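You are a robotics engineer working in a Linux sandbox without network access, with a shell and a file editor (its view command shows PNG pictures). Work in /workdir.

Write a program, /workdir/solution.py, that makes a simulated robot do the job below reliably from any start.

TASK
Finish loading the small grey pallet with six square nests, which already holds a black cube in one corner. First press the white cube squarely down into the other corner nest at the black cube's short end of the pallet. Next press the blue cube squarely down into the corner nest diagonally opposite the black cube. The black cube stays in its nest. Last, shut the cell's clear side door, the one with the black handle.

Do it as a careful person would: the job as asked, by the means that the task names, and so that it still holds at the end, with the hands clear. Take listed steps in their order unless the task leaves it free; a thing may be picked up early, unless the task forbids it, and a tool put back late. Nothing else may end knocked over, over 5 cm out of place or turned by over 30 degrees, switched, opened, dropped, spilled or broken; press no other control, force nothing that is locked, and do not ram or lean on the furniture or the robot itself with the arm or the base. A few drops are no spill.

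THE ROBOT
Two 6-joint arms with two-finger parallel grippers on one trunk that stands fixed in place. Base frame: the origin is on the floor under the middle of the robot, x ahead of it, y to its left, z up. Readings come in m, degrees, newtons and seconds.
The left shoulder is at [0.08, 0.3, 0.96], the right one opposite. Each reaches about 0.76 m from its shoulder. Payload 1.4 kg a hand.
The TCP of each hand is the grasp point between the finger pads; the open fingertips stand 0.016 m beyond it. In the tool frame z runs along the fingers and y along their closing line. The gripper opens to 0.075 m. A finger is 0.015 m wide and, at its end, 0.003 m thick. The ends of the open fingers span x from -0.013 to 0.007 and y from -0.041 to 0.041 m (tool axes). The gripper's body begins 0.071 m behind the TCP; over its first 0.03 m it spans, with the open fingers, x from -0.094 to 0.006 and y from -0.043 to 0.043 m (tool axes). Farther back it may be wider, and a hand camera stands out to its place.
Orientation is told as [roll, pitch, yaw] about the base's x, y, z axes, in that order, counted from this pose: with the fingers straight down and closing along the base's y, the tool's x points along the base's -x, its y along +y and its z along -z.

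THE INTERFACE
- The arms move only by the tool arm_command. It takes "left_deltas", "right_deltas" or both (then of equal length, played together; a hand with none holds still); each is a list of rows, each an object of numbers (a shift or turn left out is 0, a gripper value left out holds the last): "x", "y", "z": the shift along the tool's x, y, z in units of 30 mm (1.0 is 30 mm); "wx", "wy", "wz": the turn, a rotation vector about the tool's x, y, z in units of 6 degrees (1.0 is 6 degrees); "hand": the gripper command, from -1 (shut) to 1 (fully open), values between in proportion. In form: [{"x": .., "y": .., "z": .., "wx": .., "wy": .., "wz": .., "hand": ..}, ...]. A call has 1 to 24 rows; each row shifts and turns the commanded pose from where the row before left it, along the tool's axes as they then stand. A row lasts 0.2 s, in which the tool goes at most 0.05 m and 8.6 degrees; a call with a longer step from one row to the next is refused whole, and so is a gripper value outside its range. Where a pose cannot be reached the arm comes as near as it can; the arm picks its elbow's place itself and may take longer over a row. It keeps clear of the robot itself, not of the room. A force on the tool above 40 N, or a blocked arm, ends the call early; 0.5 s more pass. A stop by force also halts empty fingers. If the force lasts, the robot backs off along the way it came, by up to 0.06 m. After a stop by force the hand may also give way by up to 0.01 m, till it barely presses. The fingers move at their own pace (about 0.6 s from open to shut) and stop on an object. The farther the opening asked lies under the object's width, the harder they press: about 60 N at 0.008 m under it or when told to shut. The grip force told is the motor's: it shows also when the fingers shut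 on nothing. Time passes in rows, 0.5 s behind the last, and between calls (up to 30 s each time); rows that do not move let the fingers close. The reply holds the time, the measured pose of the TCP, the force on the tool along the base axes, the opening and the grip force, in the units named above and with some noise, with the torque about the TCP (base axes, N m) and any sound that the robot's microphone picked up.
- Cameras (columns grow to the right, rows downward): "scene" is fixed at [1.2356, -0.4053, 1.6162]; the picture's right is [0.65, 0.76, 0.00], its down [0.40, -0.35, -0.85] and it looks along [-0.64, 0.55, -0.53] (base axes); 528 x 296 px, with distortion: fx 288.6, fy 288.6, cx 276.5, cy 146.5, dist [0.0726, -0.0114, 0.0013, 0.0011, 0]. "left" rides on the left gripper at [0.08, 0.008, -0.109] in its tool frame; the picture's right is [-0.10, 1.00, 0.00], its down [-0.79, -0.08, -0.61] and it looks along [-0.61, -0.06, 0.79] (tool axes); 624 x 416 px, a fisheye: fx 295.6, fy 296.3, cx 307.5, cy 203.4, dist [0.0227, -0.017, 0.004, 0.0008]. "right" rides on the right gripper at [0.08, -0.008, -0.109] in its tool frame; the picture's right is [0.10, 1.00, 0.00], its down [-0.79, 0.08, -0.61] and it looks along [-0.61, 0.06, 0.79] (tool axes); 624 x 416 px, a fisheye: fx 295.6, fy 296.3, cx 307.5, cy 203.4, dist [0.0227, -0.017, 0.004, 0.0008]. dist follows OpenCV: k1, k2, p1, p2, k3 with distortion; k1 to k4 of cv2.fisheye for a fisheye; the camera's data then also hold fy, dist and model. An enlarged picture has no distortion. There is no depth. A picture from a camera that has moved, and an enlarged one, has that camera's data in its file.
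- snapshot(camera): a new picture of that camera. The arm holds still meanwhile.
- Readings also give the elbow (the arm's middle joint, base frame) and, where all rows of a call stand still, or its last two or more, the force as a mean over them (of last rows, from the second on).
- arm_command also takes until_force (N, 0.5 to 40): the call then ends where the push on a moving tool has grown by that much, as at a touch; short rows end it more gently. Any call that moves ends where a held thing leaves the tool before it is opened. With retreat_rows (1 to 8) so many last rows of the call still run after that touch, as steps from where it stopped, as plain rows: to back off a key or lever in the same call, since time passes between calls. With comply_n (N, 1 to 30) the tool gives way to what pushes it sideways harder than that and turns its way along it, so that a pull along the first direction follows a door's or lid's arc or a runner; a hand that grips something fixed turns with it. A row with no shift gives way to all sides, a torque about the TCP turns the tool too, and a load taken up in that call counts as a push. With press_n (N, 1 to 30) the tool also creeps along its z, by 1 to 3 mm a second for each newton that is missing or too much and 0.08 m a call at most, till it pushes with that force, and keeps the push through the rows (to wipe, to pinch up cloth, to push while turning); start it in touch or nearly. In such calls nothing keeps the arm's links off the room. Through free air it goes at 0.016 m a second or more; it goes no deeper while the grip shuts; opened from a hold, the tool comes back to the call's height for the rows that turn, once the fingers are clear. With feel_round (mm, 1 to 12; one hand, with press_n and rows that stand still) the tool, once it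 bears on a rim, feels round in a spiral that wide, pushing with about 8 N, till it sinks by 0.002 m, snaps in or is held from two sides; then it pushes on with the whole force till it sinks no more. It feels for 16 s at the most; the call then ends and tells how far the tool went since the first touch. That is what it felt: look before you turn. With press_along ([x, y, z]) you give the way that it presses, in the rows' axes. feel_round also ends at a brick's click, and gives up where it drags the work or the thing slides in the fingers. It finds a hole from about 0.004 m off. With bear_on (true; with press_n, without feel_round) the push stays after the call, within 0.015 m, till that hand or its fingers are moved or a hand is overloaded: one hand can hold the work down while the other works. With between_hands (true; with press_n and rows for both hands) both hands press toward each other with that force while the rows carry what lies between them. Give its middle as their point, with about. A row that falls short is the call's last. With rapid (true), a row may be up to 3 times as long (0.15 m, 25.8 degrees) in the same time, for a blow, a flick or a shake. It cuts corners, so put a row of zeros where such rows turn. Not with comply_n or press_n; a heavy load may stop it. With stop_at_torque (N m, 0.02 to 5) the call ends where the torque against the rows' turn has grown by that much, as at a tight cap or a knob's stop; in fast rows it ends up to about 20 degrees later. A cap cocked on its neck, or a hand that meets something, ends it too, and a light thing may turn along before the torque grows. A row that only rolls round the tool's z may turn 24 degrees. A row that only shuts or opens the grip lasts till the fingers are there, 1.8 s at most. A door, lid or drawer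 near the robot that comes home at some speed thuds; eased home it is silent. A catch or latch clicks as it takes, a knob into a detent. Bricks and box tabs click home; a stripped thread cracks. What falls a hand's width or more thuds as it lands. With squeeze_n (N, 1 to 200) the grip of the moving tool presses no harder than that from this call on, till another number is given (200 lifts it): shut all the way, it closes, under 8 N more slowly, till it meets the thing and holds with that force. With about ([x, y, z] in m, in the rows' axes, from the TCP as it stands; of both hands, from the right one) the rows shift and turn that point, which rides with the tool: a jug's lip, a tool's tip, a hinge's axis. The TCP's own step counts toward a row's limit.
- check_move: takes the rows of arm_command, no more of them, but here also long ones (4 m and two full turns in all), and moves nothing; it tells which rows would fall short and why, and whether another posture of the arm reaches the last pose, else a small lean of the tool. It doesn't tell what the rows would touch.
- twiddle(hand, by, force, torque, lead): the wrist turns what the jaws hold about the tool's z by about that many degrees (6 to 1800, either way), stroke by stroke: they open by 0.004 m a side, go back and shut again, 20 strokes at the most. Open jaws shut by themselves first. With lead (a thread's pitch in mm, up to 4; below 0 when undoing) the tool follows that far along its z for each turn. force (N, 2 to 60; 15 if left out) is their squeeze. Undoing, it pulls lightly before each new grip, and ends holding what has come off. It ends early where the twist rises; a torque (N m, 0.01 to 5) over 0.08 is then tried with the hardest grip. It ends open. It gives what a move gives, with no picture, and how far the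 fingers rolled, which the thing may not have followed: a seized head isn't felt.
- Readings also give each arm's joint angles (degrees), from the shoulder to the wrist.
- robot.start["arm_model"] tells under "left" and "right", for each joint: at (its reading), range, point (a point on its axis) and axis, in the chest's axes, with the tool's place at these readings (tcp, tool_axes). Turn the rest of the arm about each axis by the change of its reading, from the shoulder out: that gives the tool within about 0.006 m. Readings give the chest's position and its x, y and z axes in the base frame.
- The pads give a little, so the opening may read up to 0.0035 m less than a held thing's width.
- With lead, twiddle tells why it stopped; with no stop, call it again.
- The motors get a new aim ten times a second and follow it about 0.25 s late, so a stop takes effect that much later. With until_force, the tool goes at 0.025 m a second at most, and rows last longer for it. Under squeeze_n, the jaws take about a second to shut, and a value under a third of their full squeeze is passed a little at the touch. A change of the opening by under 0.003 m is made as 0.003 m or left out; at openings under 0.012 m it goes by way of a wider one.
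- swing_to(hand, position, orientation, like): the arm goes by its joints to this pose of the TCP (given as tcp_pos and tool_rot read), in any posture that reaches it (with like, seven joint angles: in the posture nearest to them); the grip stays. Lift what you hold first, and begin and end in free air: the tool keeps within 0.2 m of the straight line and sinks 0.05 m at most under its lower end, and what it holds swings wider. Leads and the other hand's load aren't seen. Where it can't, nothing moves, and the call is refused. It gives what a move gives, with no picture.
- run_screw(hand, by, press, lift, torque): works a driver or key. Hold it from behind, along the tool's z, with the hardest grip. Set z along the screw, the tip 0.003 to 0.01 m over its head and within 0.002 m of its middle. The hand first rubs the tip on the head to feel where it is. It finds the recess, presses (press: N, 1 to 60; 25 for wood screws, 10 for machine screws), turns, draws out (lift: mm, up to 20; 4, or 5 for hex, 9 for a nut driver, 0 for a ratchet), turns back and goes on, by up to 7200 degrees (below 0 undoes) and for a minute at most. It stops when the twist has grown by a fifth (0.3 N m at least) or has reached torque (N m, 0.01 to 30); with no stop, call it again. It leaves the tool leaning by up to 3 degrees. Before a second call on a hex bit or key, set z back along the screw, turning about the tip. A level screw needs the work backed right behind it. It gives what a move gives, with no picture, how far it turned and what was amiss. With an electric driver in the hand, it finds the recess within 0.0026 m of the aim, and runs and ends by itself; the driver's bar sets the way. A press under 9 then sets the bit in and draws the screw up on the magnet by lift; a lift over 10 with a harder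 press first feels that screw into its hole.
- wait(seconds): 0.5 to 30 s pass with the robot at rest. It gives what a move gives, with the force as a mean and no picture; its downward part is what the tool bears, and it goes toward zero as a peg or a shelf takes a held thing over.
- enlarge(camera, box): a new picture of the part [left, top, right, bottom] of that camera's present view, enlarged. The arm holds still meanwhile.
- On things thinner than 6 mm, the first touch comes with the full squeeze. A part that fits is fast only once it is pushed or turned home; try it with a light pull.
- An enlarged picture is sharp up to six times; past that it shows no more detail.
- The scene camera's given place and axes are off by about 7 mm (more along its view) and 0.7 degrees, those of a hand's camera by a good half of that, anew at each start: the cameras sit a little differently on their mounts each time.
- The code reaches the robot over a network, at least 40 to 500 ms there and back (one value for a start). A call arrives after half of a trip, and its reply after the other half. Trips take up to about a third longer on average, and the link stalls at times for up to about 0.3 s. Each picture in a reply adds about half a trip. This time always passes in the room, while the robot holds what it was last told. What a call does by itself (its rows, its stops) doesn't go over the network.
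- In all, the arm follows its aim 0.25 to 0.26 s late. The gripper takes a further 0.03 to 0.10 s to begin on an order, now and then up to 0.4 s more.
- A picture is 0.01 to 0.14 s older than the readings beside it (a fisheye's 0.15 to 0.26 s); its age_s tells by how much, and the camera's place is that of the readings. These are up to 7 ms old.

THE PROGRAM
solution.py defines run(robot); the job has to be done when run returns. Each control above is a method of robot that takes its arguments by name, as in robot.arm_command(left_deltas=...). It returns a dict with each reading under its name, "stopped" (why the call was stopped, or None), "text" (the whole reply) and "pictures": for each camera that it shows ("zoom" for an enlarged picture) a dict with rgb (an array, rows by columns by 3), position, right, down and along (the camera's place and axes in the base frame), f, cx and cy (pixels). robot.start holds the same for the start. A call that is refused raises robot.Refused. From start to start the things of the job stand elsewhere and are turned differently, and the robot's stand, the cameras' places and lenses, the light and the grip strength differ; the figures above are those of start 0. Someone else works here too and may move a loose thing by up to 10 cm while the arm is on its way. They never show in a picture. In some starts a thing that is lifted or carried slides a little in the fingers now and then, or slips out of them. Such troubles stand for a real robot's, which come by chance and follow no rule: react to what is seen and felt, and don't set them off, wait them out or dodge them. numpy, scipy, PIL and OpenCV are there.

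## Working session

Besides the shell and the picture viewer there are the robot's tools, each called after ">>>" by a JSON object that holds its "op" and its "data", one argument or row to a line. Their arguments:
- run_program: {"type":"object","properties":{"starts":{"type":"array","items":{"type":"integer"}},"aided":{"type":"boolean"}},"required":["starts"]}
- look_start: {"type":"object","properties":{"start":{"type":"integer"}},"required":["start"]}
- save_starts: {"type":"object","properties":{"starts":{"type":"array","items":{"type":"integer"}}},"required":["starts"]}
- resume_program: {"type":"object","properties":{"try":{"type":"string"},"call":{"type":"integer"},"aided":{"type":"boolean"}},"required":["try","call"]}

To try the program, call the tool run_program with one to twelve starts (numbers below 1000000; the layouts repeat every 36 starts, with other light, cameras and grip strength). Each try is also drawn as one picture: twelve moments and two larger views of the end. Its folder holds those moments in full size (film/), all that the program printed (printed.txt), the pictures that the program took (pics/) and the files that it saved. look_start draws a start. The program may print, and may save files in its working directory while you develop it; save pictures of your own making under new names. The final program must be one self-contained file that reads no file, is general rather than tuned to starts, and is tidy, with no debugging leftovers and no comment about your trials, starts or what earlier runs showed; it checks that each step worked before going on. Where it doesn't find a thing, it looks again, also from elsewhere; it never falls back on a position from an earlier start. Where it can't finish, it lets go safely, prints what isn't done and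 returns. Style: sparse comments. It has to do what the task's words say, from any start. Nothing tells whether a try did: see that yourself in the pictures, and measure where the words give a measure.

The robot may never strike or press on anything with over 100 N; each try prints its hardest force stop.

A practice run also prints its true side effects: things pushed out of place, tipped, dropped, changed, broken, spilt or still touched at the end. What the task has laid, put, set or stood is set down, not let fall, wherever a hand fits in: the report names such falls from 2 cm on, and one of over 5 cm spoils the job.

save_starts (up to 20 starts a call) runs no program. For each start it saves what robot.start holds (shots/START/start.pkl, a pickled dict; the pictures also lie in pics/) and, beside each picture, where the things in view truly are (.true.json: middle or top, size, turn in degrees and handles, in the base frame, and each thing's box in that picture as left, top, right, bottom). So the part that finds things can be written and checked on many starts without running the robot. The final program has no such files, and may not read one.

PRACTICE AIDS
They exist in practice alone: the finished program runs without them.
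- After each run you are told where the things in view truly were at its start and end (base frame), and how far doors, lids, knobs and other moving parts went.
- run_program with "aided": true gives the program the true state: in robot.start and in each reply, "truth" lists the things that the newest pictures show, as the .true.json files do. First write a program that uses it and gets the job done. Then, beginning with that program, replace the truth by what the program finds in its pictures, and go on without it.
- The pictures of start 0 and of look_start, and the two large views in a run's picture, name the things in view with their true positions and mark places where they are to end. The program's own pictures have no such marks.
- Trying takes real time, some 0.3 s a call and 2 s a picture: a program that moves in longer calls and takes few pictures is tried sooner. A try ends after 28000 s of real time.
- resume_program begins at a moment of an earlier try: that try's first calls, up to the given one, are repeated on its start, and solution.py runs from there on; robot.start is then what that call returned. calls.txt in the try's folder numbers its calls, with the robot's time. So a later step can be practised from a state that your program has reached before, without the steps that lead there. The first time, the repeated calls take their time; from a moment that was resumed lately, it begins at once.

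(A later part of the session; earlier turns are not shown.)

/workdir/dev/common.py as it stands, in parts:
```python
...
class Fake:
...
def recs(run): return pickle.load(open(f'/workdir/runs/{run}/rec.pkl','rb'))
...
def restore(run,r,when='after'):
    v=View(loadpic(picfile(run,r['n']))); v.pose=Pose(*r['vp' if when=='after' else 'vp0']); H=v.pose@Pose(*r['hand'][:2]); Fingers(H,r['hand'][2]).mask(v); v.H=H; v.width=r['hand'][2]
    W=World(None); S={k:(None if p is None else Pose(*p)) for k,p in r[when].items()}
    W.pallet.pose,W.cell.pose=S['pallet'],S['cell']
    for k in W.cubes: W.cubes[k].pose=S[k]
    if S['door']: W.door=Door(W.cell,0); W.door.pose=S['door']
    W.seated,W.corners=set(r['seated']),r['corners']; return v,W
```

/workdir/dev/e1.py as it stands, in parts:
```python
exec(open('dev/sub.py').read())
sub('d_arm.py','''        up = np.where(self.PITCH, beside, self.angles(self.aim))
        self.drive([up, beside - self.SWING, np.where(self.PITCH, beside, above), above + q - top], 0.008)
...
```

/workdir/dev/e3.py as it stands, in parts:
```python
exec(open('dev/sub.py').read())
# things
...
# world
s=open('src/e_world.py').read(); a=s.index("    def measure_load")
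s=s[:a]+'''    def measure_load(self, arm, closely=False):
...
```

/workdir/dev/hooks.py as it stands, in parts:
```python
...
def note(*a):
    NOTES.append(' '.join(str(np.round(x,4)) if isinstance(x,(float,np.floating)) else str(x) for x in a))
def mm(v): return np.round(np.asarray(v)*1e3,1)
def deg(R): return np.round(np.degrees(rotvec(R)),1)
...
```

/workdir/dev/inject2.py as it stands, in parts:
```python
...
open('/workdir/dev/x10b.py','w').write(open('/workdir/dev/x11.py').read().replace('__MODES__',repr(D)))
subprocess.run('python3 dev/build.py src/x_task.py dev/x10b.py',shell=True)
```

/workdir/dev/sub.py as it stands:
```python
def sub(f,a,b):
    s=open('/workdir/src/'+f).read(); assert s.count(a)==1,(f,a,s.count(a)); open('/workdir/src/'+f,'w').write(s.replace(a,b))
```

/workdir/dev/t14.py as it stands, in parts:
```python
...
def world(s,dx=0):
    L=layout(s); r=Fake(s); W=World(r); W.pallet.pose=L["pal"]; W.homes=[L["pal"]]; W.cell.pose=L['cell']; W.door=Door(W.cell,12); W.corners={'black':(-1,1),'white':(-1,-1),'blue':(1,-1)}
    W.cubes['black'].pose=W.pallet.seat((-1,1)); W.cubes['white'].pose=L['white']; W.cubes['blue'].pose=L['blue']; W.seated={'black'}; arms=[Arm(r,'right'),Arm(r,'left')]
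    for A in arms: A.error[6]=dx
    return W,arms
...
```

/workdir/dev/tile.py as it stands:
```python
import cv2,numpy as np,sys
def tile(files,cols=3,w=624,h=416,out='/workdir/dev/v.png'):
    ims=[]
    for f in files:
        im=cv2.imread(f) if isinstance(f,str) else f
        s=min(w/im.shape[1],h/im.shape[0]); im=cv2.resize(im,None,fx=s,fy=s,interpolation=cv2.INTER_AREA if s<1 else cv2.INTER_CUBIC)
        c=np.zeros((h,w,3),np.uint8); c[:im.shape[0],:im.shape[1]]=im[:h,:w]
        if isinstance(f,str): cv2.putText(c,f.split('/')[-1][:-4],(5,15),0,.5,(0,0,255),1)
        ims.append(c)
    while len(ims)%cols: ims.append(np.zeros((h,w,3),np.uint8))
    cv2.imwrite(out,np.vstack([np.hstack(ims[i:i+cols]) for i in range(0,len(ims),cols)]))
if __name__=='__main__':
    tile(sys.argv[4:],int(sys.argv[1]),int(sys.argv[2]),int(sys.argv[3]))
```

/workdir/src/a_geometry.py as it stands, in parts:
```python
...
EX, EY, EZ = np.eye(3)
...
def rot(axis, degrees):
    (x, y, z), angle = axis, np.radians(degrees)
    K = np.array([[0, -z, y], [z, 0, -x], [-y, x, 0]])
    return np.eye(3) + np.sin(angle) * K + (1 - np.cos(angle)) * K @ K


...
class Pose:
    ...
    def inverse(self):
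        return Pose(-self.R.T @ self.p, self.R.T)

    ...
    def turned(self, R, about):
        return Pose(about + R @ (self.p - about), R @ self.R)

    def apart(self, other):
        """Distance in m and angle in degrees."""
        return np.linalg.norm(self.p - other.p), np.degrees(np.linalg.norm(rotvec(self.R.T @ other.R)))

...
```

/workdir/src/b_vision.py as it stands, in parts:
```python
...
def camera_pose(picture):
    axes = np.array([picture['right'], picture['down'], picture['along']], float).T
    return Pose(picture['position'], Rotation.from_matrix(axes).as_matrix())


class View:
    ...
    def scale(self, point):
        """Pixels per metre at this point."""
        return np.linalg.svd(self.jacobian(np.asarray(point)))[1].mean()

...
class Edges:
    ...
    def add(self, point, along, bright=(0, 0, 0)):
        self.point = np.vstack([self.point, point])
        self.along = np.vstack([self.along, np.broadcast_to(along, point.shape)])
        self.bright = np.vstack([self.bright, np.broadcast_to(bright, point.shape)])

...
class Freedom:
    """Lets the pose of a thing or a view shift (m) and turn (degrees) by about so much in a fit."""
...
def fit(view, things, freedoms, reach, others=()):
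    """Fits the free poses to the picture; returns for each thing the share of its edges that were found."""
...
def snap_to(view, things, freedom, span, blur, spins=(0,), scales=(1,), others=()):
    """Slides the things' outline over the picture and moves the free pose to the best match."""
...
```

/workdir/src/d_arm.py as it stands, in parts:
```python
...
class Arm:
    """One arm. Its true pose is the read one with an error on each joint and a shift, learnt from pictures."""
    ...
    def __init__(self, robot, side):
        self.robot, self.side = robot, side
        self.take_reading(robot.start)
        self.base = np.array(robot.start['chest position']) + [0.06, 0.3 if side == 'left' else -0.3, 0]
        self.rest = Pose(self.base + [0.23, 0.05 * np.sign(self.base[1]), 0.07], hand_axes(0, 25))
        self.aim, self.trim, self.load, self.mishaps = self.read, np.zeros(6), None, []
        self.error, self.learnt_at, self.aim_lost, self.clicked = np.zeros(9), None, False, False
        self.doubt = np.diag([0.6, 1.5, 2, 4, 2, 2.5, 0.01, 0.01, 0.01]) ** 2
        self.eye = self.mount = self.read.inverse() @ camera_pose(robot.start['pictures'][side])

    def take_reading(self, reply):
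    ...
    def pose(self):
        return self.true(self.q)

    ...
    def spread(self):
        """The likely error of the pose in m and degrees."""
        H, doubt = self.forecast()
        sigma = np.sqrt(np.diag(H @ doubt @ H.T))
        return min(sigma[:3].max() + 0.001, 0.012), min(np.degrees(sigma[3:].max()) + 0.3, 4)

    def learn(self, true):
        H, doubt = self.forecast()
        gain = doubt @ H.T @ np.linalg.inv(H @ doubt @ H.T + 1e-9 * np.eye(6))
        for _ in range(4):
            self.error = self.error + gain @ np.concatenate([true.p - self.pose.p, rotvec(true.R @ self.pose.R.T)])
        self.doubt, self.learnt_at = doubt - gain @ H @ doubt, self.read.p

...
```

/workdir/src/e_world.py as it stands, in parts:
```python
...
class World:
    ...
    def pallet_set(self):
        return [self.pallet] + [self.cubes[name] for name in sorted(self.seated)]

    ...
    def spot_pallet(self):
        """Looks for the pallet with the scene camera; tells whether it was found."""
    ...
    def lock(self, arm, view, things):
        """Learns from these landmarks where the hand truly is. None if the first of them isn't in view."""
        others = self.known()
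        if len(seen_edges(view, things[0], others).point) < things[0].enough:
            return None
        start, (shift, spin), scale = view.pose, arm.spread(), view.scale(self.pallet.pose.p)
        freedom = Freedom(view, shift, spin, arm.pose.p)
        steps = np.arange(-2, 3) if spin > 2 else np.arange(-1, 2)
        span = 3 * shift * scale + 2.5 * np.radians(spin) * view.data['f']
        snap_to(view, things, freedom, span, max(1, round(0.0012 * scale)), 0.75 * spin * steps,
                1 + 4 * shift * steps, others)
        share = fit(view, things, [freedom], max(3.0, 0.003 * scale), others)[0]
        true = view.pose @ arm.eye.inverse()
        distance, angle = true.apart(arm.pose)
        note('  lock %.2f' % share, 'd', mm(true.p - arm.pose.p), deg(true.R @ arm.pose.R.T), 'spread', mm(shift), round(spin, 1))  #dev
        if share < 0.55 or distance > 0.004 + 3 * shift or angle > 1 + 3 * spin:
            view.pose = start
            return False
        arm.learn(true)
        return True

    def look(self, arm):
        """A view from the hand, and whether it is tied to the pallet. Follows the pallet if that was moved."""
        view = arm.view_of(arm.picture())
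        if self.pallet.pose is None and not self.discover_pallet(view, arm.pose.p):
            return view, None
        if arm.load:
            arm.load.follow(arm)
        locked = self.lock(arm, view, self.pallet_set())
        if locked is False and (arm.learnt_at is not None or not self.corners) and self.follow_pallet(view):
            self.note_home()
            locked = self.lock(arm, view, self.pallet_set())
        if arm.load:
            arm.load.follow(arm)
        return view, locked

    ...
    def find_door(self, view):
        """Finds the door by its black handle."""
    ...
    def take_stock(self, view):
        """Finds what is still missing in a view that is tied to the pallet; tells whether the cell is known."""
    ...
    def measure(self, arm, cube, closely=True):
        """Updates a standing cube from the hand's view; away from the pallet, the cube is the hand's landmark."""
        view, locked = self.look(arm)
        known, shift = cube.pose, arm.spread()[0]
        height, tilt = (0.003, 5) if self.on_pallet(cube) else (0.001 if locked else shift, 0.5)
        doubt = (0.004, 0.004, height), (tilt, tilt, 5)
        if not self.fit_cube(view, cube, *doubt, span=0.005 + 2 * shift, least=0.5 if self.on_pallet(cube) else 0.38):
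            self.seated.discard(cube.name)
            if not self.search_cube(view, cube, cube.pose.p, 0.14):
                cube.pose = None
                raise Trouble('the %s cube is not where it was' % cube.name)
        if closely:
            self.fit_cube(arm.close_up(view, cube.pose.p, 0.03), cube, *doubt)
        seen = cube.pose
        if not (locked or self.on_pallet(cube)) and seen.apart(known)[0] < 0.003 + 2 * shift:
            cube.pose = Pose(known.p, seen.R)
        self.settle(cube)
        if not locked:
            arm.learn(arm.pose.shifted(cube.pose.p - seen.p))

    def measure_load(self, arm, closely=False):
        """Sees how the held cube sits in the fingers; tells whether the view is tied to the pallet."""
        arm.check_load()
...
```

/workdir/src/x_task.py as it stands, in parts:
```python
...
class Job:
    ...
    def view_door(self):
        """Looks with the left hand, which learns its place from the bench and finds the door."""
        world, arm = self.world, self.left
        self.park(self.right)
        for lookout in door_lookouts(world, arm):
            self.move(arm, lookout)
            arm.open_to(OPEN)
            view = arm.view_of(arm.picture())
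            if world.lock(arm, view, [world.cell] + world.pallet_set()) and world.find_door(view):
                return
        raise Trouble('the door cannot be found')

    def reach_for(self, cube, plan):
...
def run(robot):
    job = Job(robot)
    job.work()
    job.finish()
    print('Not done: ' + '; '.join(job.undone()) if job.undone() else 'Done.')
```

```bash
cd /workdir && cp src/e_world.py dev/e_world_old.py && python3 - <<'E'
exec(open('dev/sub.py').read())
s=open('src/e_world.py').read()
a=s.index("        start, (shift, spin), scale = view.pose, arm.spread()"); b=s.index("    def look(self, arm):")
s=s[:a]+'''        told, (shift, spin), scale = view.pose, arm.spread(), view.scale(self.pallet.pose.p)
        steps = np.arange(-2, 3) if spin > 2 else np.arange(-1, 2)
        span, found = 3 * shift * scale + 2.5 * np.radians(spin) * view.data['f'], [(0, told)]
        for swing in (0, -3, 3, -6, 6) if arm.learnt_at is None else (0,):
            view.pose = told.turned(rot(EZ, swing), self.pallet.pose.p)
            start = view.pose @ arm.eye.inverse()
            freedom = Freedom(view, shift, spin, start.p)
            snap_to(view, things, freedom, span, max(1, round(0.0012 * scale)), 0.75 * spin * steps,
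                    1 + 4 * shift * steps, others)
            share = fit(view, things, [freedom], max(3.0, 0.003 * scale), others)[0]
            distance, angle = start.apart(view.pose @ arm.eye.inverse())
            true = view.pose @ arm.eye.inverse(); note('  lock' if not swing else '    swing', '%.2f' % share, 'd', mm(true.p - arm.pose.p), deg(true.R @ arm.pose.R.T), 'spread', mm(shift), round(spin, 1))  #dev
            if share > 0.55 and distance < 0.004 + 3 * shift and angle < 1 + 3 * spin:
                found.append((share - 0.01 * abs(swing), view.pose))
        share, view.pose = max(found, key=lambda f: f[0])
        if share:
            arm.learn(view.pose @ arm.eye.inverse())
        return bool(share)

'''+s[b:]
open('src/e_world.py','w').write(s)
sub('d_arm.py',"""        self.error, self.learnt_at, self.aim_lost, self.clicked = np.zeros(9), None, False, False
        self.doubt = np.diag([0.6, 1.5, 2, 4, 2, 2.5, 0.01, 0.01, 0.01]) ** 2
        self.eye = self.mount = self.read.inverse() @ camera_pose(robot.start['pictures'][side])
""","""        self.aim_lost = self.clicked = False
        self.eye = self.mount = self.read.inverse() @ camera_pose(robot.start['pictures'][side])
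        self.forget()

    def forget(self):
        \"\"\"Drops what was learnt about the arm's error.\"\"\"
        self.error, self.learnt_at = np.zeros(9), None
        self.doubt = np.diag([0.6, 1.5, 2, 4, 2, 2.5, 0.01, 0.01, 0.01]) ** 2
""")
sub('x_task.py',"""            if not locked:
                world.spot_pallet()
            elif world.take_stock(view) and all(cube.pose is not None for cube in wanted):
                return
""","""            if locked and world.take_stock(view) and all(cube.pose is not None for cube in wanted):
                return
            arm.forget()
            if not locked:
                world.spot_pallet()
""")
sub('x_task.py',"""and world.find_door(view):
                return
""","""and world.find_door(view):
                return
            arm.forget()
""")
E
cat > dev/t46.py <<'E'
exec(open('/workdir/dev/common.py').read())
from multiprocessing import Pool
def one(run):
    try: R=recs(run)
    except Exception: return ''
    out=[]; done=set()
    for r in R:
        side=r['hand'][3]
        if r['f']!='lock' or side in done: continue
        done.add(side); v,W=restore(run,r,'before'); arm=Arm(Fake(int(run.split('start')[1])),side); arm.eye=Pose(*r['hand'][:2]).inverse(); arm.read=v.H
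        NOTES.clear(); t=time.process_time(); ok=W.lock(arm,v,([W.cell] if side=='left' else [])+W.pallet_set()); t=time.process_time()-t
        sh=[l.split()[1][1:] for l in NOTES]; d=(v.pose@arm.eye.inverse()).apart(Pose(*r['vp'])@arm.eye.inverse())
        s='%s %s%s'%(side[0],' '.join(sh),'' if ok else ' NO')+(' d%.0f/%.1f'%(d[0]*1e3,d[1]) if d[0]>.002 else '')
        if side=='left' and ok: s+=' door %s %.1f'%(int(W.find_door(v)),W.door.angle if W.door else 0)
        out.append(s)
    return run[-8:]+' | '+' | '.join(out)+' %.0fs'%t
runs=sorted(r.split('/')[-1] for r in sum([glob.glob('/workdir/runs/%s*'%a) for a in sys.argv[1:]],[]))
with Pool(os.cpu_count()) as p: print('\n'.join(filter(None,p.map(one,runs))))
E
python3 dev/t46.py 033 034 036
```

```text
start289 | r .91 .91 .91 .91 .92 | l .57 .49 .59 .29 .36 door 1 11.6 14s
start296 | r .91 .89 .91 .61 .90 | l .82 .46 .84 .24 .21 door 1 11.9 15s
start297 | r .85 .85 .85 .86 .85 | l .73 .96 .73 .40 .40 d22/1.4 door 1 12.2 13s
start299 | r .91 .90 .91 .90 .71 | l .80 .23 .41 .17 .41 door 1 11.9 12s
start304 | r .89 .90 .89 .89 .90 | l .89 .34 .89 .31 .89 door 1 12.0 19s
start307 | r .87 .87 .88 .86 .88 | l .53 .31 .60 .34 .55 d32/1.6 door 1 11.5 14s
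start310 | r .86 .86 .86 .81 .88 | l .93 .61 .52 .19 .26 door 1 11.9 13s
start313 | r .85 .85 .85 .85 .85 | l .38 .32 .61 .34 .58 d36/2.4 door 1 11.8 11s
start314 | r .89 .88 .89 .88 .89 | l .66 .38 .55 .37 .38 door 1 11.6 9s
start316 | r .88 .88 .88 .89 .57 | l .90 .89 .90 .42 .40 door 1 12.0 10s
start322 | r .90 .90 .91 .91 .90 | l .64 .60 .72 .16 .75 door 1 11.9 9s
start323 | r .87 .88 .86 .86 .86 | l .90 .85 .47 .42 .40 door 1 11.9 10s
start288 | r .88 .88 .88 .88 .88 | l .91 .78 .49 .36 .36 door 1 11.9 10s
start290 | r .92 .92 .92 .92 .67 | l .79 .61 .79 .41 .38 door 1 10.8 8s
start291 | r .85 .85 .85 .82 .84 | l .75 .77 .43 .18 .30 door 1 12.0 11s
start292 | r .88 .86 .88 .86 .89 | l .86 .42 .73 .36 .39 door 0 0.0 9s
start293 | r .81 .82 .81 .82 .84 | l .00 .54 .98 .36 .38 door 1 12.0 9s
start294 | r .86 .86 .86 .55 .85 | l .94 .33 .33 .21 .26 door 1 12.0 9s
start295 | r .89 .88 .89 .67 .89 | l .69 .95 .40 .32 .28 d17/1.1 door 1 12.0 9s
start298 | r .83 .82 .83 .81 .83 | l .99 .53 .95 .35 .38 door 1 12.0 9s
start300 | r .90 .91 .90 .89 .90 | l .87 .88 .45 .35 .27 door 1 11.9 9s
start301 | r .92 .92 .92 .92 .92 | l .63 .35 .62 .32 .40 door 1 12.0 9s
start302 | r .92 .92 .91 .91 .92 | l .86 .53 .87 .42 .48 door 1 12.0 9s
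start303 | r .89 .90 .89 .89 .80 | l .73 .45 .73 .33 .73 door 1 12.0 10s
_start16 | r .61 .61 .74 .61 .86 d41/7.0 11s
6_start2 | r .87 .70 .87 .56 .87 | l .44 .40 .45 .40 .89 d75/6.3 door 1 11.4 9s
_start22 | r .88 .75 .89 .67 .89 | l .84 .27 .85 .34 .50 door 1 12.0 10s
_start25 | r .81 .75 .83 .60 .85 | l .32 .33 .49 .40 .56 d67/6.7 door 1 11.6 10s
```

```bash
cd /workdir && ls && ls src dev runs | head -150 && wc -l src/*.py
```

```text
dev
pics
runs
shots
solution.py
src
start0
dev:
build.py
cam.py
common.py
e1.py
e2.py
e3.py
e_world_old.py
f0.py
f1.py
f2.py
feas.py
hooks.py
inject.py
inject2.py
kin.py
lg.py
lib0.py
lib1.py
m.py
m0.png
m1.png
m2.png
mont.py
n.sh
ov.py
s.py
shape.py
snapto.py
sub.py
summ.py
summ2.py
t1.py
t10.py
t11.py
t12.py
t13.py
t14.py
t15.py
t16.py
t17.py
t18.py
t19.py
t2.py
t20.py
t21.py
t22.py
t23.py
t3.py
t30.py
t31.py
t32.py
t33.py
t34.py
t35.py
t36.py
t4.py
t40.py
t41.py
t42.py
t43.py
t44.py
t45.py
t46.py
t5.py
t6.py
t7.py
t8.py
t9.py
tile.py
v.png
v1.png
x0.py
x1.py
x10.py
x10b.py
x11.py
x2.py
x3.py
x4.py
x5.py
x6.py

runs:
002_start1
004_start0
005_start0
006_start0
007_start0
008_start0
008_start16
008_start18
008_start2
008_start25
008_start28
009_start20
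010_start20
011_start20
012_start20
013_start20
014_start20
015_start20
016_start20
017_start13
017_start18
017_start2
017_start20
018_start20
019_start20
020_start13
021_start1
021_start16
021_start25
022_start1
022_start22
022_start25
022_start28
022_start8
022_start9
023_start20
024_start7
025_start7
026_start1
026_start28
026_start52
026_start55
026_start62
026_start8
028_start39
028_start46
028_start52
028_start54
028_start61
028_start62
028_start65
028_start70
029_start220
029_start221
029_start222
029_start227
029_start228
029_start230
029_start231
029_start233
029_start237
029_start239
029_start240
029_start243
030_start224
030_start227
  103 src/a_geometry.py
  263 src/b_vision.py
  225 src/c_things.py
  250 src/d_arm.py
  311 src/e_world.py
  279 src/f_plan.py
  348 src/x_task.py
 1779 total
```

```bash
cd /workdir && cat src/e_world.py
```

```text
# ---------------------------------------------------------------- keeping track of the things

LEVEL, UPRIGHT = np.array([1.0, 1.0, 0.0]), EZ


class World:
    """Where the things are. The pallet is the landmark by which the hands find their own place."""

    def __init__(self, robot):
        self.robot = robot
        self.pallet, self.cell, self.door = Pallet(), Cell(), None
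        self.cubes = {name: Cube(name) for name in ('white', 'blue', 'black')}
        self.corners, self.seated, self.homes = {}, set(), []

    def known(self):
        things = [self.pallet, self.cell, self.door, *self.cubes.values()]
        return [t for t in things if t is not None and t.pose is not None]

    def boxes(self, without=()):
        return [box for thing in self.known() if thing not in without for box in thing.boxes()]

    def seat(self, cube):
        return self.pallet.seat(self.corners[cube.name])

    def pallet_set(self):
        return [self.pallet] + [self.cubes[name] for name in sorted(self.seated)]

    def put_pallet(self, pose):
        if self.pallet.pose is not None:
            pose = flat(pose.p, self.pallet.pose.yaw + wrap(pose.yaw - self.pallet.pose.yaw, 180))
        for name in self.seated:
            self.cubes[name].pose = pose @ self.pallet.pose.inverse() @ self.cubes[name].pose
        self.pallet.pose = pose

    def note_home(self):
        """Keeps the places where the pallet may have been put by someone else."""
        self.homes = [home for home in self.homes if home.apart(self.pallet.pose)[0] < 0.05] + [self.pallet.pose]

    def search_pallet(self, view, middle, radius, height_doubt=0.0):
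        """The pallet's pose, up to half a turn, or None."""
        trial, found = Pallet(), []
        grain = np.clip(1 / view.scale(middle), 0.0015, 0.0025)
        for pose in search_plane(view, Pallet.rims(6), middle, radius, np.arange(0, 180, 4.0), grain, 8):
            trial.pose = pose
            freedom = Freedom(trial, (0.005, 0.005, height_doubt), 3 * UPRIGHT)
            found.append((fit(view, [trial], [freedom], 0.004 * view.scale(pose.p))[0], trial.pose))
        share, pose = max(found, key=lambda f: f[0])
        note('search pallet', np.round([f[0] for f in found], 2), mm(pose.p), pose.yaw)  #dev
        return flat((*pose.p[:2], TABLE), pose.yaw) if share > 0.6 else None

    def spot_pallet(self):
        """Looks for the pallet with the scene camera; tells whether it was found."""
        view = View(self.robot.snapshot(camera='scene')['pictures']['scene'])
        middle, tried = np.array([0.62, -0.05, TABLE]), []
        for guess in search_plane(view, Pallet.rims(6), middle, 0.42, np.arange(0, 180, 4.0), 0.0025, 20):
            if len(tried) < 5 and all(np.linalg.norm(guess.p - p) > 0.06 for p in tried):
                tried.append(guess.p)
                pose = self.search_pallet(View(enlarge(self.robot, 'scene', view, guess.p, 0.13)), guess.p, 0.15, 0.004)
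                if pose is not None:
                    self.put_pallet(pose)
                    self.note_home()
                    return True
        return False

    def discover_pallet(self, view, hand):
        """Looks for the pallet in the view from a hand whose tilt is still uncertain."""
        told = view.pose
        for tilt in sorted(np.arange(-6, 6.1, 1.5), key=abs):
            view.pose = told.turned(rot(told.R[:, 0], tilt), hand)
            pose = self.search_pallet(view, hand * LEVEL + TABLE * EZ, 0.35, 0.01)
            view.pose = told
            if pose is not None:
                self.put_pallet(pose)
                self.note_home()
                return True
        return False

    def follow_pallet(self, view):
        """Finds the pallet anew, first near where it should be."""
        trial, scale = Pallet(self.pallet.pose), view.scale(self.pallet.pose.p)
        others = [thing for thing in self.known() if thing is not self.pallet]
        freedom = Freedom(trial, (0.005, 0.005, 0.001), 5 * UPRIGHT)
        snap_to(view, [trial], freedom, 0.008 * scale, max(1, round(0.0012 * scale)), others=others)
        share = fit(view, [trial], [freedom], 0.004 * scale, others)[0]
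        note('follow pallet %.2f' % share, mm(trial.pose.p - self.pallet.pose.p), trial.pose.yaw - self.pallet.pose.yaw)  #dev
        if share > 0.7:
            pose = flat((*trial.pose.p[:2], TABLE), trial.pose.yaw)
        else:
            pose = self.search_pallet(view, self.pallet.pose.p, 0.22, 0.002)
        if pose is not None:
            self.put_pallet(pose)
        return pose is not None

    def lock(self, arm, view, things):
        """Learns from these landmarks where the hand truly is. None if the first of them isn't in view."""
        others = self.known()
        if len(seen_edges(view, things[0], others).point) < things[0].enough:
            return None
        told, (shift, spin), scale = view.pose, arm.spread(), view.scale(self.pallet.pose.p)
        steps = np.arange(-2, 3) if spin > 2 else np.arange(-1, 2)
        span, found = 3 * shift * scale + 2.5 * np.radians(spin) * view.data['f'], [(0, told)]
        for swing in (0, -3, 3, -6, 6) if arm.learnt_at is None else (0,):
            view.pose = told.turned(rot(EZ, swing), self.pallet.pose.p)
            start = view.pose @ arm.eye.inverse()
            freedom = Freedom(view, shift, spin, start.p)
            snap_to(view, things, freedom, span, max(1, round(0.0012 * scale)), 0.75 * spin * steps,
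                    1 + 4 * shift * steps, others)
            share = fit(view, things, [freedom], max(3.0, 0.003 * scale), others)[0]
            distance, angle = start.apart(view.pose @ arm.eye.inverse())
            true = view.pose @ arm.eye.inverse(); note('  lock' if not swing else '    swing', '%.2f' % share, 'd', mm(true.p - arm.pose.p), deg(true.R @ arm.pose.R.T), 'spread', mm(shift), round(spin, 1))  #dev
            if share > 0.55 and distance < 0.004 + 3 * shift and angle < 1 + 3 * spin:
                found.append((share - 0.01 * abs(swing), view.pose))
        share, view.pose = max(found, key=lambda f: f[0])
        if share:
            arm.learn(view.pose @ arm.eye.inverse())
        return bool(share)

    def look(self, arm):
        """A view from the hand, and whether it is tied to the pallet. Follows the pallet if that was moved."""
        view = arm.view_of(arm.picture())
        if self.pallet.pose is None and not self.discover_pallet(view, arm.pose.p):
            return view, None
        if arm.load:
            arm.load.follow(arm)
        locked = self.lock(arm, view, self.pallet_set())
        if locked is False and (arm.learnt_at is not None or not self.corners) and self.follow_pallet(view):
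            self.note_home()
            locked = self.lock(arm, view, self.pallet_set())
        if arm.load:
            arm.load.follow(arm)
        return view, locked

    def find_black(self, view):
        """Finds the black cube's corner, and from it the corners of the other two."""
        found = []
        for corner in itertools.product((1, -1), repeat=2):
            cube = Cube('black', self.pallet.seat(corner))
            share = fit(view, [cube], [Freedom(cube, 0.001 * LEVEL, 2 * UPRIGHT)], 2, [self.pallet])[0]
            found.append((share * cube.has_colour(view, [self.pallet]), corner, cube))
        share, (end, side), cube = max(found, key=lambda f: f[0])
        note('black', np.round([f[0] for f in found], 2))  #dev
        if share > 0.45:
            self.cubes['black'].pose = cube.pose
            self.corners = {'black': (end, side), 'white': (end, -side), 'blue': (-end, -side)}
            self.seated.add('black')

    def find_cell(self, view):
        def match(cell):
            edges = seen_edges(view, cell, self.pallet_set())
            return agreement(view, *edges.in_picture(view), 3) if len(edges.point) > Cell.enough else 0

        guesses = search_plane(view, Cell.outline(), self.pallet.pose.p, 0.42, np.arange(-110, 40, 2.0), 0.003, 8)
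        cells = [Cell(pose @ Pose(slide * EX)) for pose in guesses for slide in np.arange(-0.3, 0.3, 0.004)]
        cells = [cell for cell in cells if cell.margin(self.pallet.pose.p) > 0.03]
        found = [(0, None)]
        for cell in sorted(cells, key=match)[-8:]:
            freedom = Freedom(cell, 0.004 * LEVEL, 1.5 * UPRIGHT)
            found.append((fit(view, [cell], [freedom], 5, self.pallet_set())[0], cell.pose))
        share, pose = max(found, key=lambda f: f[0])
        note('cell', np.round([f[0] for f in found], 2), pose and mm(pose.p), pose and pose.yaw)  #dev
        if share > 0.72:
            self.cell.pose = pose

    def find_door(self, view):
        """Finds the door by its black handle."""
        scores = []
        for angle in np.arange(-2, 45, 0.2):
            door = Door(self.cell, angle)
            edges, handle = seen_edges(view, door), view.colour(door.bar(9))
            if len(edges.point) >= Door.enough and handle is not None and handle.mean() < 0.35 * view.level:
                scores.append((agreement(view, *edges.in_picture(view), 2), angle))
        score, angle = max(scores, default=(0, 0))
        door = Door(self.cell, angle)
        found = score > 0.4 and fit(view, [door], [Freedom(door, 0.003, 2 * UPRIGHT)], 5)[0] > 0.5
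        note('door', np.round([score, angle], 2), float(found), door.angle, view.colour(door.bar(9)), view.level)  #dev
        if found:
            self.door = door
        return found

    def fit_cube(self, view, cube, shift, spin, span=0.0, least=0.5):
        """Refines a cube's pose; keeps the old one if the cube isn't there."""
        start, scale, others = cube.pose, view.scale(cube.pose.p), self.known()
        freedom = Freedom(cube, shift, spin)
        if span:
            snap_to(view, [cube], freedom, span * scale, max(1, round(0.0006 * scale)),
                    scales=1 + np.arange(-1, 2) * 4 * span, others=others)
        share = fit(view, [cube], [freedom], max(3.0, 0.002 * scale), others)[0]
        note('  fit', cube.name, '%.2f' % share, mm(cube.pose.p - start.p), deg(cube.pose.R @ start.R.T))  #dev
        if share < least:
            cube.pose = start
            return 0.0
        return share

    def search_cube(self, view, cube, middle, radius):
        """Finds a cube anywhere on the bench or the pallet."""
        start, found = cube.pose, [(0, None)]
        middle, rivals = np.array([*middle[:2], TABLE + CUBE / 2]), [c for c in self.pallet_set()[1:] if c is not cube]
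        for guess in search_plane(view, cube.top(), middle, radius, np.arange(0, 90, 10.0), 0.0012, 12):
            for cube.pose, tilt in self.stances(guess, view.pose.p):
                if cube.has_colour(view, self.known()):
                    share = self.fit_cube(view, cube, (0.005, 0.005, 0.002), (tilt, tilt, 8))
                    if all(np.linalg.norm(cube.pose.p - other.pose.p) > 0.015 for other in rivals):
                        found.append((share * cube.has_colour(view, self.known()) - 0.01 * tilt, cube.pose))
        share, pose = max(found, key=lambda f: f[0])
        cube.pose = pose if share > 0.53 else start
        return share > 0.53

    def stances(self, guess, eye):
        """How a cube seen at this place of the bench may truly stand, with the doubt in its tilt."""
        ray, pallet = guess(CUBE / 2 * EZ) - eye, self.pallet.boxes()[0]
        stances = [(guess, 0.5)] * bool(pallet.distance(guess.p) > 0.008)
        for height, tilt in ((NEST_FLOOR, 0), (PALLET[2], 0), (0.009, 15), (0.007, 28)):
            for axis in guess.R.T[:2] if tilt else [EX]:
                for R in [rot(axis, tilt), rot(axis, -tilt)][:1 + bool(tilt)]:
                    pose = guess.turned(R, guess(CUBE / 2 * EZ)).shifted(ray * height / ray[2])
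                    stances += [(pose, 2 + tilt / 4)] * bool(pallet.distance(pose.p) < 0.02)
        return stances

    def take_stock(self, view):
        """Finds what is still missing in a view that is tied to the pallet; tells whether the cell is known."""
        if not self.corners:
            self.find_black(view)
        self.find_cell(view)
        for cube in self.cubes.values() if self.corners else ():
            if cube.name in self.seated and self.fit_cube(view, cube, 0.0006 * LEVEL, 2 * UPRIGHT, least=0.42):
                continue
            if self.search_cube(view, cube, self.pallet.pose.p, 0.3):
                self.settle(cube)
            elif cube.name in self.seated:
                self.seated.remove(cube.name)
                cube.pose = None
        return bool(self.corners) and self.cell.pose is not None

    def on_pallet(self, cube):
        return self.pallet.boxes()[0].distance(cube.pose.p) < CUBE * 0.7

    def settle(self, cube):
        """Notes whether a cube just seen is home, and stands it level if it is on the bench."""
        self.seated.discard(cube.name)
        if not self.on_pallet(cube):
            cube.pose = flat((*cube.pose.p[:2], TABLE + CUBE / 2), cube.pose.yaw)
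            return
        miss = self.seat(cube).inverse() @ cube.pose
        note('  seat', cube.name, mm(miss.p), deg(miss.R))  #dev
        if np.abs(miss.p).max() < 0.0028 and miss.R[2, 2] > np.cos(np.radians(6)):
            cube.pose = self.seat(cube) @ flat(np.clip(miss.p, -0.0012, 0.0012) * LEVEL, miss.yaw)
            self.seated.add(cube.name)

    def measure(self, arm, cube, closely=True):
        """Updates a standing cube from the hand's view; away from the pallet, the cube is the hand's landmark."""
        view, locked = self.look(arm)
        known, shift = cube.pose, arm.spread()[0]
        height, tilt = (0.003, 5) if self.on_pallet(cube) else (0.001 if locked else shift, 0.5)
        doubt = (0.004, 0.004, height), (tilt, tilt, 5)
        if not self.fit_cube(view, cube, *doubt, span=0.005 + 2 * shift, least=0.5 if self.on_pallet(cube) else 0.38):
            self.seated.discard(cube.name)
            if not self.search_cube(view, cube, cube.pose.p, 0.14):
                cube.pose = None
                raise Trouble('the %s cube is not where it was' % cube.name)
        if closely:
            self.fit_cube(arm.close_up(view, cube.pose.p, 0.03), cube, *doubt)
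        seen = cube.pose
        if not (locked or self.on_pallet(cube)) and seen.apart(known)[0] < 0.003 + 2 * shift:
            cube.pose = Pose(known.p, seen.R)
        self.settle(cube)
        if not locked:
            arm.learn(arm.pose.shifted(cube.pose.p - seen.p))

    def measure_load(self, arm, closely=False):
        """Sees how the held cube sits in the fingers; tells whether the view is tied to the pallet."""
        arm.check_load()
        view, locked = self.look(arm)
        cube = arm.load.cube
        bores = Bores(cube.name, cube.pose)
        share = fit(view, [bores], [Freedom(bores, 0.0006, 0)], 3)[0]
        note('  bores %.2f' % share, mm(bores.pose.p - cube.pose.p))  #dev
        if closely or share < 0.7 or bores.pose.apart(cube.pose)[0] > 0.0005:
            self.fit_load(arm, arm.close_up(view, cube.pose.p, 0.04))
        return locked

    def fit_load(self, arm, view):
        """Finds the held cube anew. It is taken to have tipped only where that fits better than a slide."""
        cube, held = arm.load.cube, arm.load.cube.pose
        share = self.fit_cube(view, cube, 0.003, (0.7, 0.7, 2), span=0.009, least=0.55)
        found, slide = [(share, cube.pose)], abs(cube.pose.p[2] - held.p[2]) if share else 1.0
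        if share < 0.85 and slide > 0.001 and held.p[2] > TABLE + CUBE / 2 + 0.003:
            for tip in (-9, 9, -18, 18, -28, 28):
                cube.pose = Pose(held.p, rot(arm.pose.R[:, 1], tip) @ held.R)
                share = self.fit_cube(view, cube, 0.003, (3, 3, 2), span=0.009, least=0.55)
                if share and abs(cube.pose.p[2] - held.p[2]) < slide:
                    found.append((share - 0.1 - 0.004 * abs(tip), cube.pose))
        share, cube.pose = max(found, key=lambda f: f[0])
        if not share:
            raise Trouble('the %s cube is not seen in the fingers' % cube.name)
        arm.load.grip = cube.pose.inverse() @ arm.pose


class Load:
    """A cube in a hand: grip is the hand's pose as seen from the cube, whose x axis points away from the hand."""

    def __init__(self, cube, arm):
        hand = cube.pose.inverse() @ arm.pose
        across = unit(hand.R[:, 1] * LEVEL)
        self.cube, self.origin = cube, cube.pose @ flat(across * (across @ hand.p), heading(across) - 90)
        self.grip = self.origin.inverse() @ arm.pose
        self.follow(arm)

    def follow(self, arm):
        self.cube.pose = arm.pose @ self.grip.inverse()
```

```bash
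cd /workdir && cat src/x_task.py
```

```text
# ---------------------------------------------------------------- the job

class Job:
    def __init__(self, robot):
        self.robot, self.world = robot, World(robot)
        self.right, self.left = Arm(robot, 'right'), Arm(robot, 'left')
        self.unfolded = self.checked = self.shut = False

    def due(self):
        return [cube for cube in self.world.cubes.values() if cube.name not in self.world.seated]

    def move(self, arm, goal):
        boxes = self.world.boxes([arm.load.cube] if arm.load else [])
        arm.go(route(arm, goal, boxes), 0.015 if arm.load else 0.025)

    def unfold(self):
        """Raises both hands, first drawing them in from whatever may stand ahead."""
        for arm in (self.left, self.right):
            if not (arm.calibrate(self.robot.start['pictures'][arm.side]) or arm.calibrate(arm.picture())):
                print('The %s fingers are hard to see; the camera is taken to sit as told.' % arm.side)
            arm.go([Pose(arm.base + [0.21, 0, -0.03], hand_axes(0, 5)), arm.rest], 0.025)
        self.unfolded = True

    def park(self, arm):
        if arm.pose.apart(arm.rest)[0] > 0.03:
            self.move(arm, arm.rest)

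    def survey(self, wanted):
        """Looks from one place after another till the pallet, the cell and the wanted cubes are found."""
        world, arm = self.world, self.right
        self.park(self.left)
        for short, height, veer, lean in LOOKOUTS:
            if world.pallet.pose is None and not world.spot_pallet():
                way = rot(EZ, veer)[:2, 0] * 0.55
            else:
                way = (world.pallet.pose.p - arm.base)[:2]
            place = rot(EZ, heading(way)) @ [min(np.linalg.norm(way) - short, 0.46), 0, height]
            self.move(arm, arm.raised(Pose(arm.base + place, hand_axes(heading(way) + veer, lean)), 0))
            arm.open_to(OPEN)
            view, locked = world.look(arm)
            if locked and world.take_stock(view) and all(cube.pose is not None for cube in wanted):
                return
            arm.forget()
            if not locked:
                world.spot_pallet()
        raise Trouble('not all things can be found')

    def view_door(self):
        """Looks with the left hand, which learns its place from the bench and finds the door."""
        world, arm = self.world, self.left
        self.park(self.right)
        for lookout in door_lookouts(world, arm):
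            self.move(arm, lookout)
            arm.open_to(OPEN)
            view = arm.view_of(arm.picture())
            if world.lock(arm, view, [world.cell] + world.pallet_set()) and world.find_door(view):
                return
            arm.forget()
        raise Trouble('the door cannot be found')

    def reach_for(self, cube, plan):
        """Brings the fingers to their place at the cube. False if it turns out to stand otherwise than planned."""
        world, arm, planned, seated = self.world, plan.arm, cube.pose, cube.name in self.world.seated
        self.park(self.left if arm is self.right else self.right)
        arm.open_to(plan.opening)
        self.move(arm, stand_off(arm, cube.pose @ plan.grasp, plan.opening, world.boxes([cube])))
        sinks = 0
        for attempt in range(15):
            world.measure(arm, cube, closely=attempt == 1)
            grasp, boxes = (cube.pose @ plan.grasp).shifted(GRIP_SAG * bool(plan.grip) * EZ), world.boxes([cube])
            distance, angle = cube.pose.apart(planned)
            if (distance > 0.02 or angle > 12 or seated != (cube.name in world.seated)
                    or ease(arm, grasp, plan.opening, boxes, leeway=0.002) < 0):
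                return False
            room = clearances(arm, arm.needs(grasp), plan.opening, boxes + cube.boxes() * bool(plan.grip)).min()
            miss = arm.pose.p - grasp.p
            note('take miss', mm(miss), 'room', mm(room), deg(arm.pose.R @ grasp.R.T), 'trim', arm.trim.round(2), 'e', arm.q[2].round())  #dev
            allowed = 0.0045 if sinks else np.clip(0.5 * room, 0.001, 0.0025) + 0.0002 * attempt
            astray = np.linalg.norm(miss[:2]) > allowed or miss[2] < -0.0035 or (sinks == 3 and miss[2] > 0.002)
            if astray or not attempt:
                arm.land(grasp.shifted(0.017 * EZ), gain=0.5 if attempt else 0.8)
                sinks = 0
            elif miss[2] > 0.002:
                arm.sink(miss[2])
                sinks += 1
            else:
                return True
        raise Trouble('the hand does not get to the %s cube' % cube.name)

    def rake(self, cube, plan):
        """Slides the cube nearer with a shut finger laid over its far edge."""
        arm, slide = plan.arm, plan.target.p - cube.pose.p
        if not self.reach_for(cube, plan):
            return
        start, hand = cube.pose, cube.pose @ plan.grasp
        arm.go([hand.shifted(share * slide) for share in np.linspace(0.1, 1, 7)], 0.004, 3 * unit(slide) - 5 * EZ)
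        cube.pose = start.shifted(slide)
        arm.go([arm.raised(arm.pose, 0.025), arm.raised(arm.pose, 0.04, 0.02)], 0.01)
        self.world.measure(arm, cube, closely=False)
        note('raked', mm(cube.pose.p - start.p - slide), wrap(cube.pose.yaw - start.yaw, 90))  #dev
        if cube.pose.apart(start)[0] < 0.4 * np.linalg.norm(slide):
            raise Trouble('the %s cube does not slide' % cube.name)

    def take(self, cube, plan):
        arm = plan.arm
        if not self.reach_for(cube, plan):
            return False
        arm.grip(0)
        note('width', mm(arm.width))  #dev
        arm.load = Load(cube, arm)
        self.world.seated.discard(cube.name)
        self.checked = False
        arm.check_load()
        if arm.width > CUBE + 0.002:
            raise Trouble('the %s cube sits askew in the fingers' % cube.name)
        return True

    def release(self, arm, opening):
        arm.bear(np.zeros(3))
        arm.load = None
        arm.grip(opening)
        arm.go([arm.raised(arm.pose, 0.02), arm.raised(arm.pose, 0.04, 0.02)], 0.01)

    def set_down(self, arm, place):
        """Stands the held cube on the bench."""
        load = arm.load
        self.move(arm, arm.raised(place @ load.grip, 0.015))
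        self.world.look(arm)
        arm.check_load()
        arm.land(arm.raised(place @ load.grip, 0.007))
        arm.sink(arm.pose.p[2] - (place @ load.grip).p[2] + 0.003)
        load.cube.pose = place
        self.release(arm, arm.width + 0.02)

    def insert(self, arm, plan):
        """Lowers the held cube into its nest and presses it home."""
        world, cube = self.world, arm.load.cube
        facing = flat((0, 0, 0), np.copysign(90, wrap(plan.target.yaw - world.seat(cube).yaw)))

        def hand_at_seat():
            return world.seat(cube) @ facing @ arm.load.grip

        def miss(closely=False):
            """Where the cube's lower corners stand from their places, along the nest's axes."""
            if not (world.measure_load(arm, closely) or world.measure_load(arm)):
                raise Trouble('the pallet is not seen from above the nest')
            corners = (world.seat(cube) @ facing).inverse()(cube.pose(CUBE_FOOT)) - CUBE_FOOT
            note('miss', mm(corners.mean(axis=0)), mm(np.abs(corners[:, :2]).max()), 'grip', mm(arm.load.grip.p), 'F', arm.force, 'trim', arm.trim.round(2), 'drift', mm(drift), 'e', arm.q[2].round())  #dev
            return corners

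        def within(corners, aside, height=1.0):
            return np.abs(corners[:, :2]).max() < aside and corners[:, 2].mean() < height

        world.measure_load(arm, closely=True)
        landings, drift = 0, np.zeros(3)
        for attempt in range(22):
            if ease(arm, hand_at_seat(), SET_FREE, world.boxes([cube]), leeway=0.003) < 0:
                note('no ease', mm(arm.load.grip.p), deg(arm.load.grip.R), arm.joints(hand_at_seat()), arm.joints(hand_at_seat()) is not None and mm(clearances(arm, arm.joints(hand_at_seat()), SET_FREE, world.boxes([cube]))))  #dev
                raise Trouble('the %s cube cannot be seated as it is held' % cube.name)
            if not attempt or np.linalg.norm((hand_at_seat().p - arm.pose.p)[:2]) > 0.03:
                self.move(arm, arm.raised(hand_at_seat(), 0.028))
                miss(closely=True)
                landings = 0
                continue
            hover = (world.seat(cube) @ facing).R @ (0.0115 * EZ - drift)
            arm.land(hand_at_seat().shifted(hover), gain=0.5 if landings else 0.8)
            corners = above = miss()
            landings += 1
            if not within(above + drift, 0.0008 + 0.00005 * landings):
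                continue
            for _ in range(3):
                arm.sink(max(corners[:, 2].mean() - 0.002, 0))
                corners = miss()
                if within(corners, 0.004, 0.0045) or not within(corners, 0.0013):
                    break
            if within(corners, 0.004, 0.0045) and self.draw_pallet(arm):
                corners = miss()
            if within(corners, 0.004, 0.0045):
                arm.sink(max(corners[:, 2].mean(), 0) + 0.001)
                return self.press(arm)
            drift = (drift + np.clip((corners - above).mean(axis=0), -0.002, 0.002) * LEVEL) / 2
        raise Trouble('the %s cube does not go into its nest' % cube.name)

    def press(self, arm):
        """Presses the held cube down on its nest's floor, lets go of it and sees whether it is home."""
        cube = arm.load.cube
        for force in (4, 8):
            arm.bear(-force * EZ)
        note('press', arm.force)  #dev
        cube.pose = self.world.seat(cube)
        self.release(arm, SET_FREE)
        self.world.measure(arm, cube, closely=True)

    def draw_pallet(self, arm):
        """Slides the pallet a little nearer, by the cube held in it, if the next nest is hard to reach."""
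        world = self.world
        due = [cube for cube in self.due() if cube is not arm.load.cube]
        goal = plan_draw(world, arm, due[0]) if due else None
        if goal is None:
            return False
        target = goal @ world.pallet.pose.inverse() @ arm.load.cube.pose
        slack = 4 * np.sign(round(wrap(goal.yaw - world.pallet.pose.yaw)))
        note('draw', mm(goal.p - world.pallet.pose.p), wrap(goal.yaw - world.pallet.pose.yaw))  #dev
        arm.go([target @ flat((0, 0, 0), slack) @ arm.load.grip, target @ arm.load.grip], 0.003)
        world.put_pallet(goal)
        arm.load.follow(arm)
        world.follow_pallet(arm.view_of(arm.picture()))
        return True

    def bring_nest_in_reach(self, cube):
        world, arm = self.world, self.right
        for handle in world.pallet_set()[:0:-1]:
            boxes = world.boxes([handle])
            plan = best_of(takings(placings(arm, world.seat(handle), boxes), handle.pose, boxes, (0,)))
            if plan and not self.take(handle, plan):
                return
            if plan:
                drawn = self.draw_pallet(arm)
                self.press(arm)
                if drawn:
                    return
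        raise Trouble('the nest for the %s cube is out of reach' % cube.name)

    def load(self, cube):
        """Takes the next step toward seating the cube."""
        world = self.world
        if cube.pose is None:
            return self.survey([cube])
        options = placings(self.right, world.seat(cube), world.boxes([cube, world.pallet]))
        if not options:
            return self.bring_nest_in_reach(cube)
        loose = not world.on_pallet(cube)
        plan = direct = best_of(takings(options, cube.pose, world.boxes([cube]), SKEWS if loose else (0,)))
        if loose and (plan is None or plan.merit < options[0].merit + 1.1):
            plan = best_of([plan, plan_rake(world, self.right, cube, options)])
        if plan is None or plan.merit < min(options[0].merit, 1.5):
            plan = best_of([plan, plan_fetch(world, [self.right, self.left], cube, options)])
        note('== plan', cube.name, round(float(options[0].merit), 1), 'direct' if plan is direct else 'fetch' if plan.grip else 'rake', plan and (plan.arm.side, round(float(plan.merit), 1), round(np.degrees(np.arccos(-plan.grasp.R[2, 2]))), plan.grip and (round(plan.grip([0, 0, .0158])[0] * 1e3), round(wrap(heading(plan.grasp.R[:, 1]), 90)), round(plan.opening * 1e3))))  #dev
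        if plan is None:
            raise Trouble('there is no way to take the %s cube' % cube.name)
        if plan is direct:
            if self.take(cube, plan):
                self.insert(plan.arm, plan)
        elif plan.grip is None:
            self.rake(cube, plan)
        elif plan.arm is self.left and world.door is None:
            self.view_door()
        elif self.take(cube, plan):
            self.set_down(plan.arm, plan.target)
            world.measure(plan.arm, cube, closely=False)

    def shut_door(self):
        """Eases the door home with the left hand's shut fingers, and looks whether it stays shut."""
        world, arm = self.world, self.left
        self.view_door()
        push, start, inward = plan_push(world, arm), world.door.angle, world.cell.pose.R[:, 0]

        def at(angle, gap=0.0):
            return Door(world.cell, angle).pose @ push.shifted(-gap * EX)

        arm.grip(0)
        self.move(arm, at(start, 0.05))
        arm.go([at(start, 0.01)] + [at(angle) for angle in np.arange(start, 3, -4)], 0.008)
        for angle in np.arange(min(start, 2), -5, -0.5):
            arm.go([at(angle)], 0.004)
            behind = (at(angle).p - arm.pose.p) @ inward
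            note('push', angle, mm(behind), arm.force)  #dev
            if behind > (0.006 if arm.clicked else 0.016):
                break
        arm.go([arm.pose.shifted(-0.06 * inward)], 0.01)
        world.door = Door(world.cell, 0)
        self.view_door()
        if world.door.angle > 1.5 or behind < 0.006:
            raise Trouble('the door is not shut')
        self.shut = True

    def free(self, arm):
        """Lifts a hand after a mishap and sets down what it still holds."""
        world = self.world
        arm.mishaps.append(arm.pose)
        arm.go([arm.raised(arm.pose, 0.018 * (arm.pose.p[2] < TABLE + 0.045))], 0.008)
        arm.regain_aim()
        if arm.load and arm.holds():
            if not world.look(arm)[1]:
                world.spot_pallet()
            self.set_down(arm, resting_place(world, arm))
        arm.load = None

    def recover(self):
        for arm in (self.right, self.left):
            self.free(arm)
        for cube in self.due():
            cube.pose = None

    def step(self):
        if not self.unfolded:
            self.unfold()
        elif self.due():
            self.load(self.due()[0])
        elif not self.checked:
            self.survey(list(self.world.cubes.values()))
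            self.checked = True
        else:
            self.shut_door()

    def work(self):
        setbacks, upset = 0, False
        for _ in range(50):
            try:
                if upset:
                    self.recover()
                    upset = False
                self.step()
            except (Trouble, self.robot.Refused) as trouble:
                print('Setback:', trouble)
                note('TROUBLE', trouble)  #dev
                setbacks, upset = setbacks + 1, True
            if self.shut or setbacks > 7:
                return

    def let_go(self, arm):
        """Lowers a held cube onto whatever lies under it and opens the fingers."""
        arm.load.follow(arm)
        for _ in range(int((arm.load.cube.pose.p[2] - TABLE - CUBE / 2) / 0.006) + 1):
            arm.sink(0.006)
        self.release(arm, arm.width + 0.012)

    def finish(self):
        """Leaves the hands empty and clear."""
        for arm, action in itertools.product((self.right, self.left), (self.free, self.let_go, self.park)):
            try:
                if arm.load or action == self.park:
                    action(arm)
            except (Trouble, self.robot.Refused) as trouble:
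                print('Setback:', trouble)

    def undone(self):
        cubes = ['the %s cube is not seen in its nest' % cube.name for cube in self.due()]
        return cubes + ['the door is not shut'] * (not self.shut)


def run(robot):
    job = Job(robot)
    job.work()
    job.finish()
    print('Not done: ' + '; '.join(job.undone()) if job.undone() else 'Done.')
```

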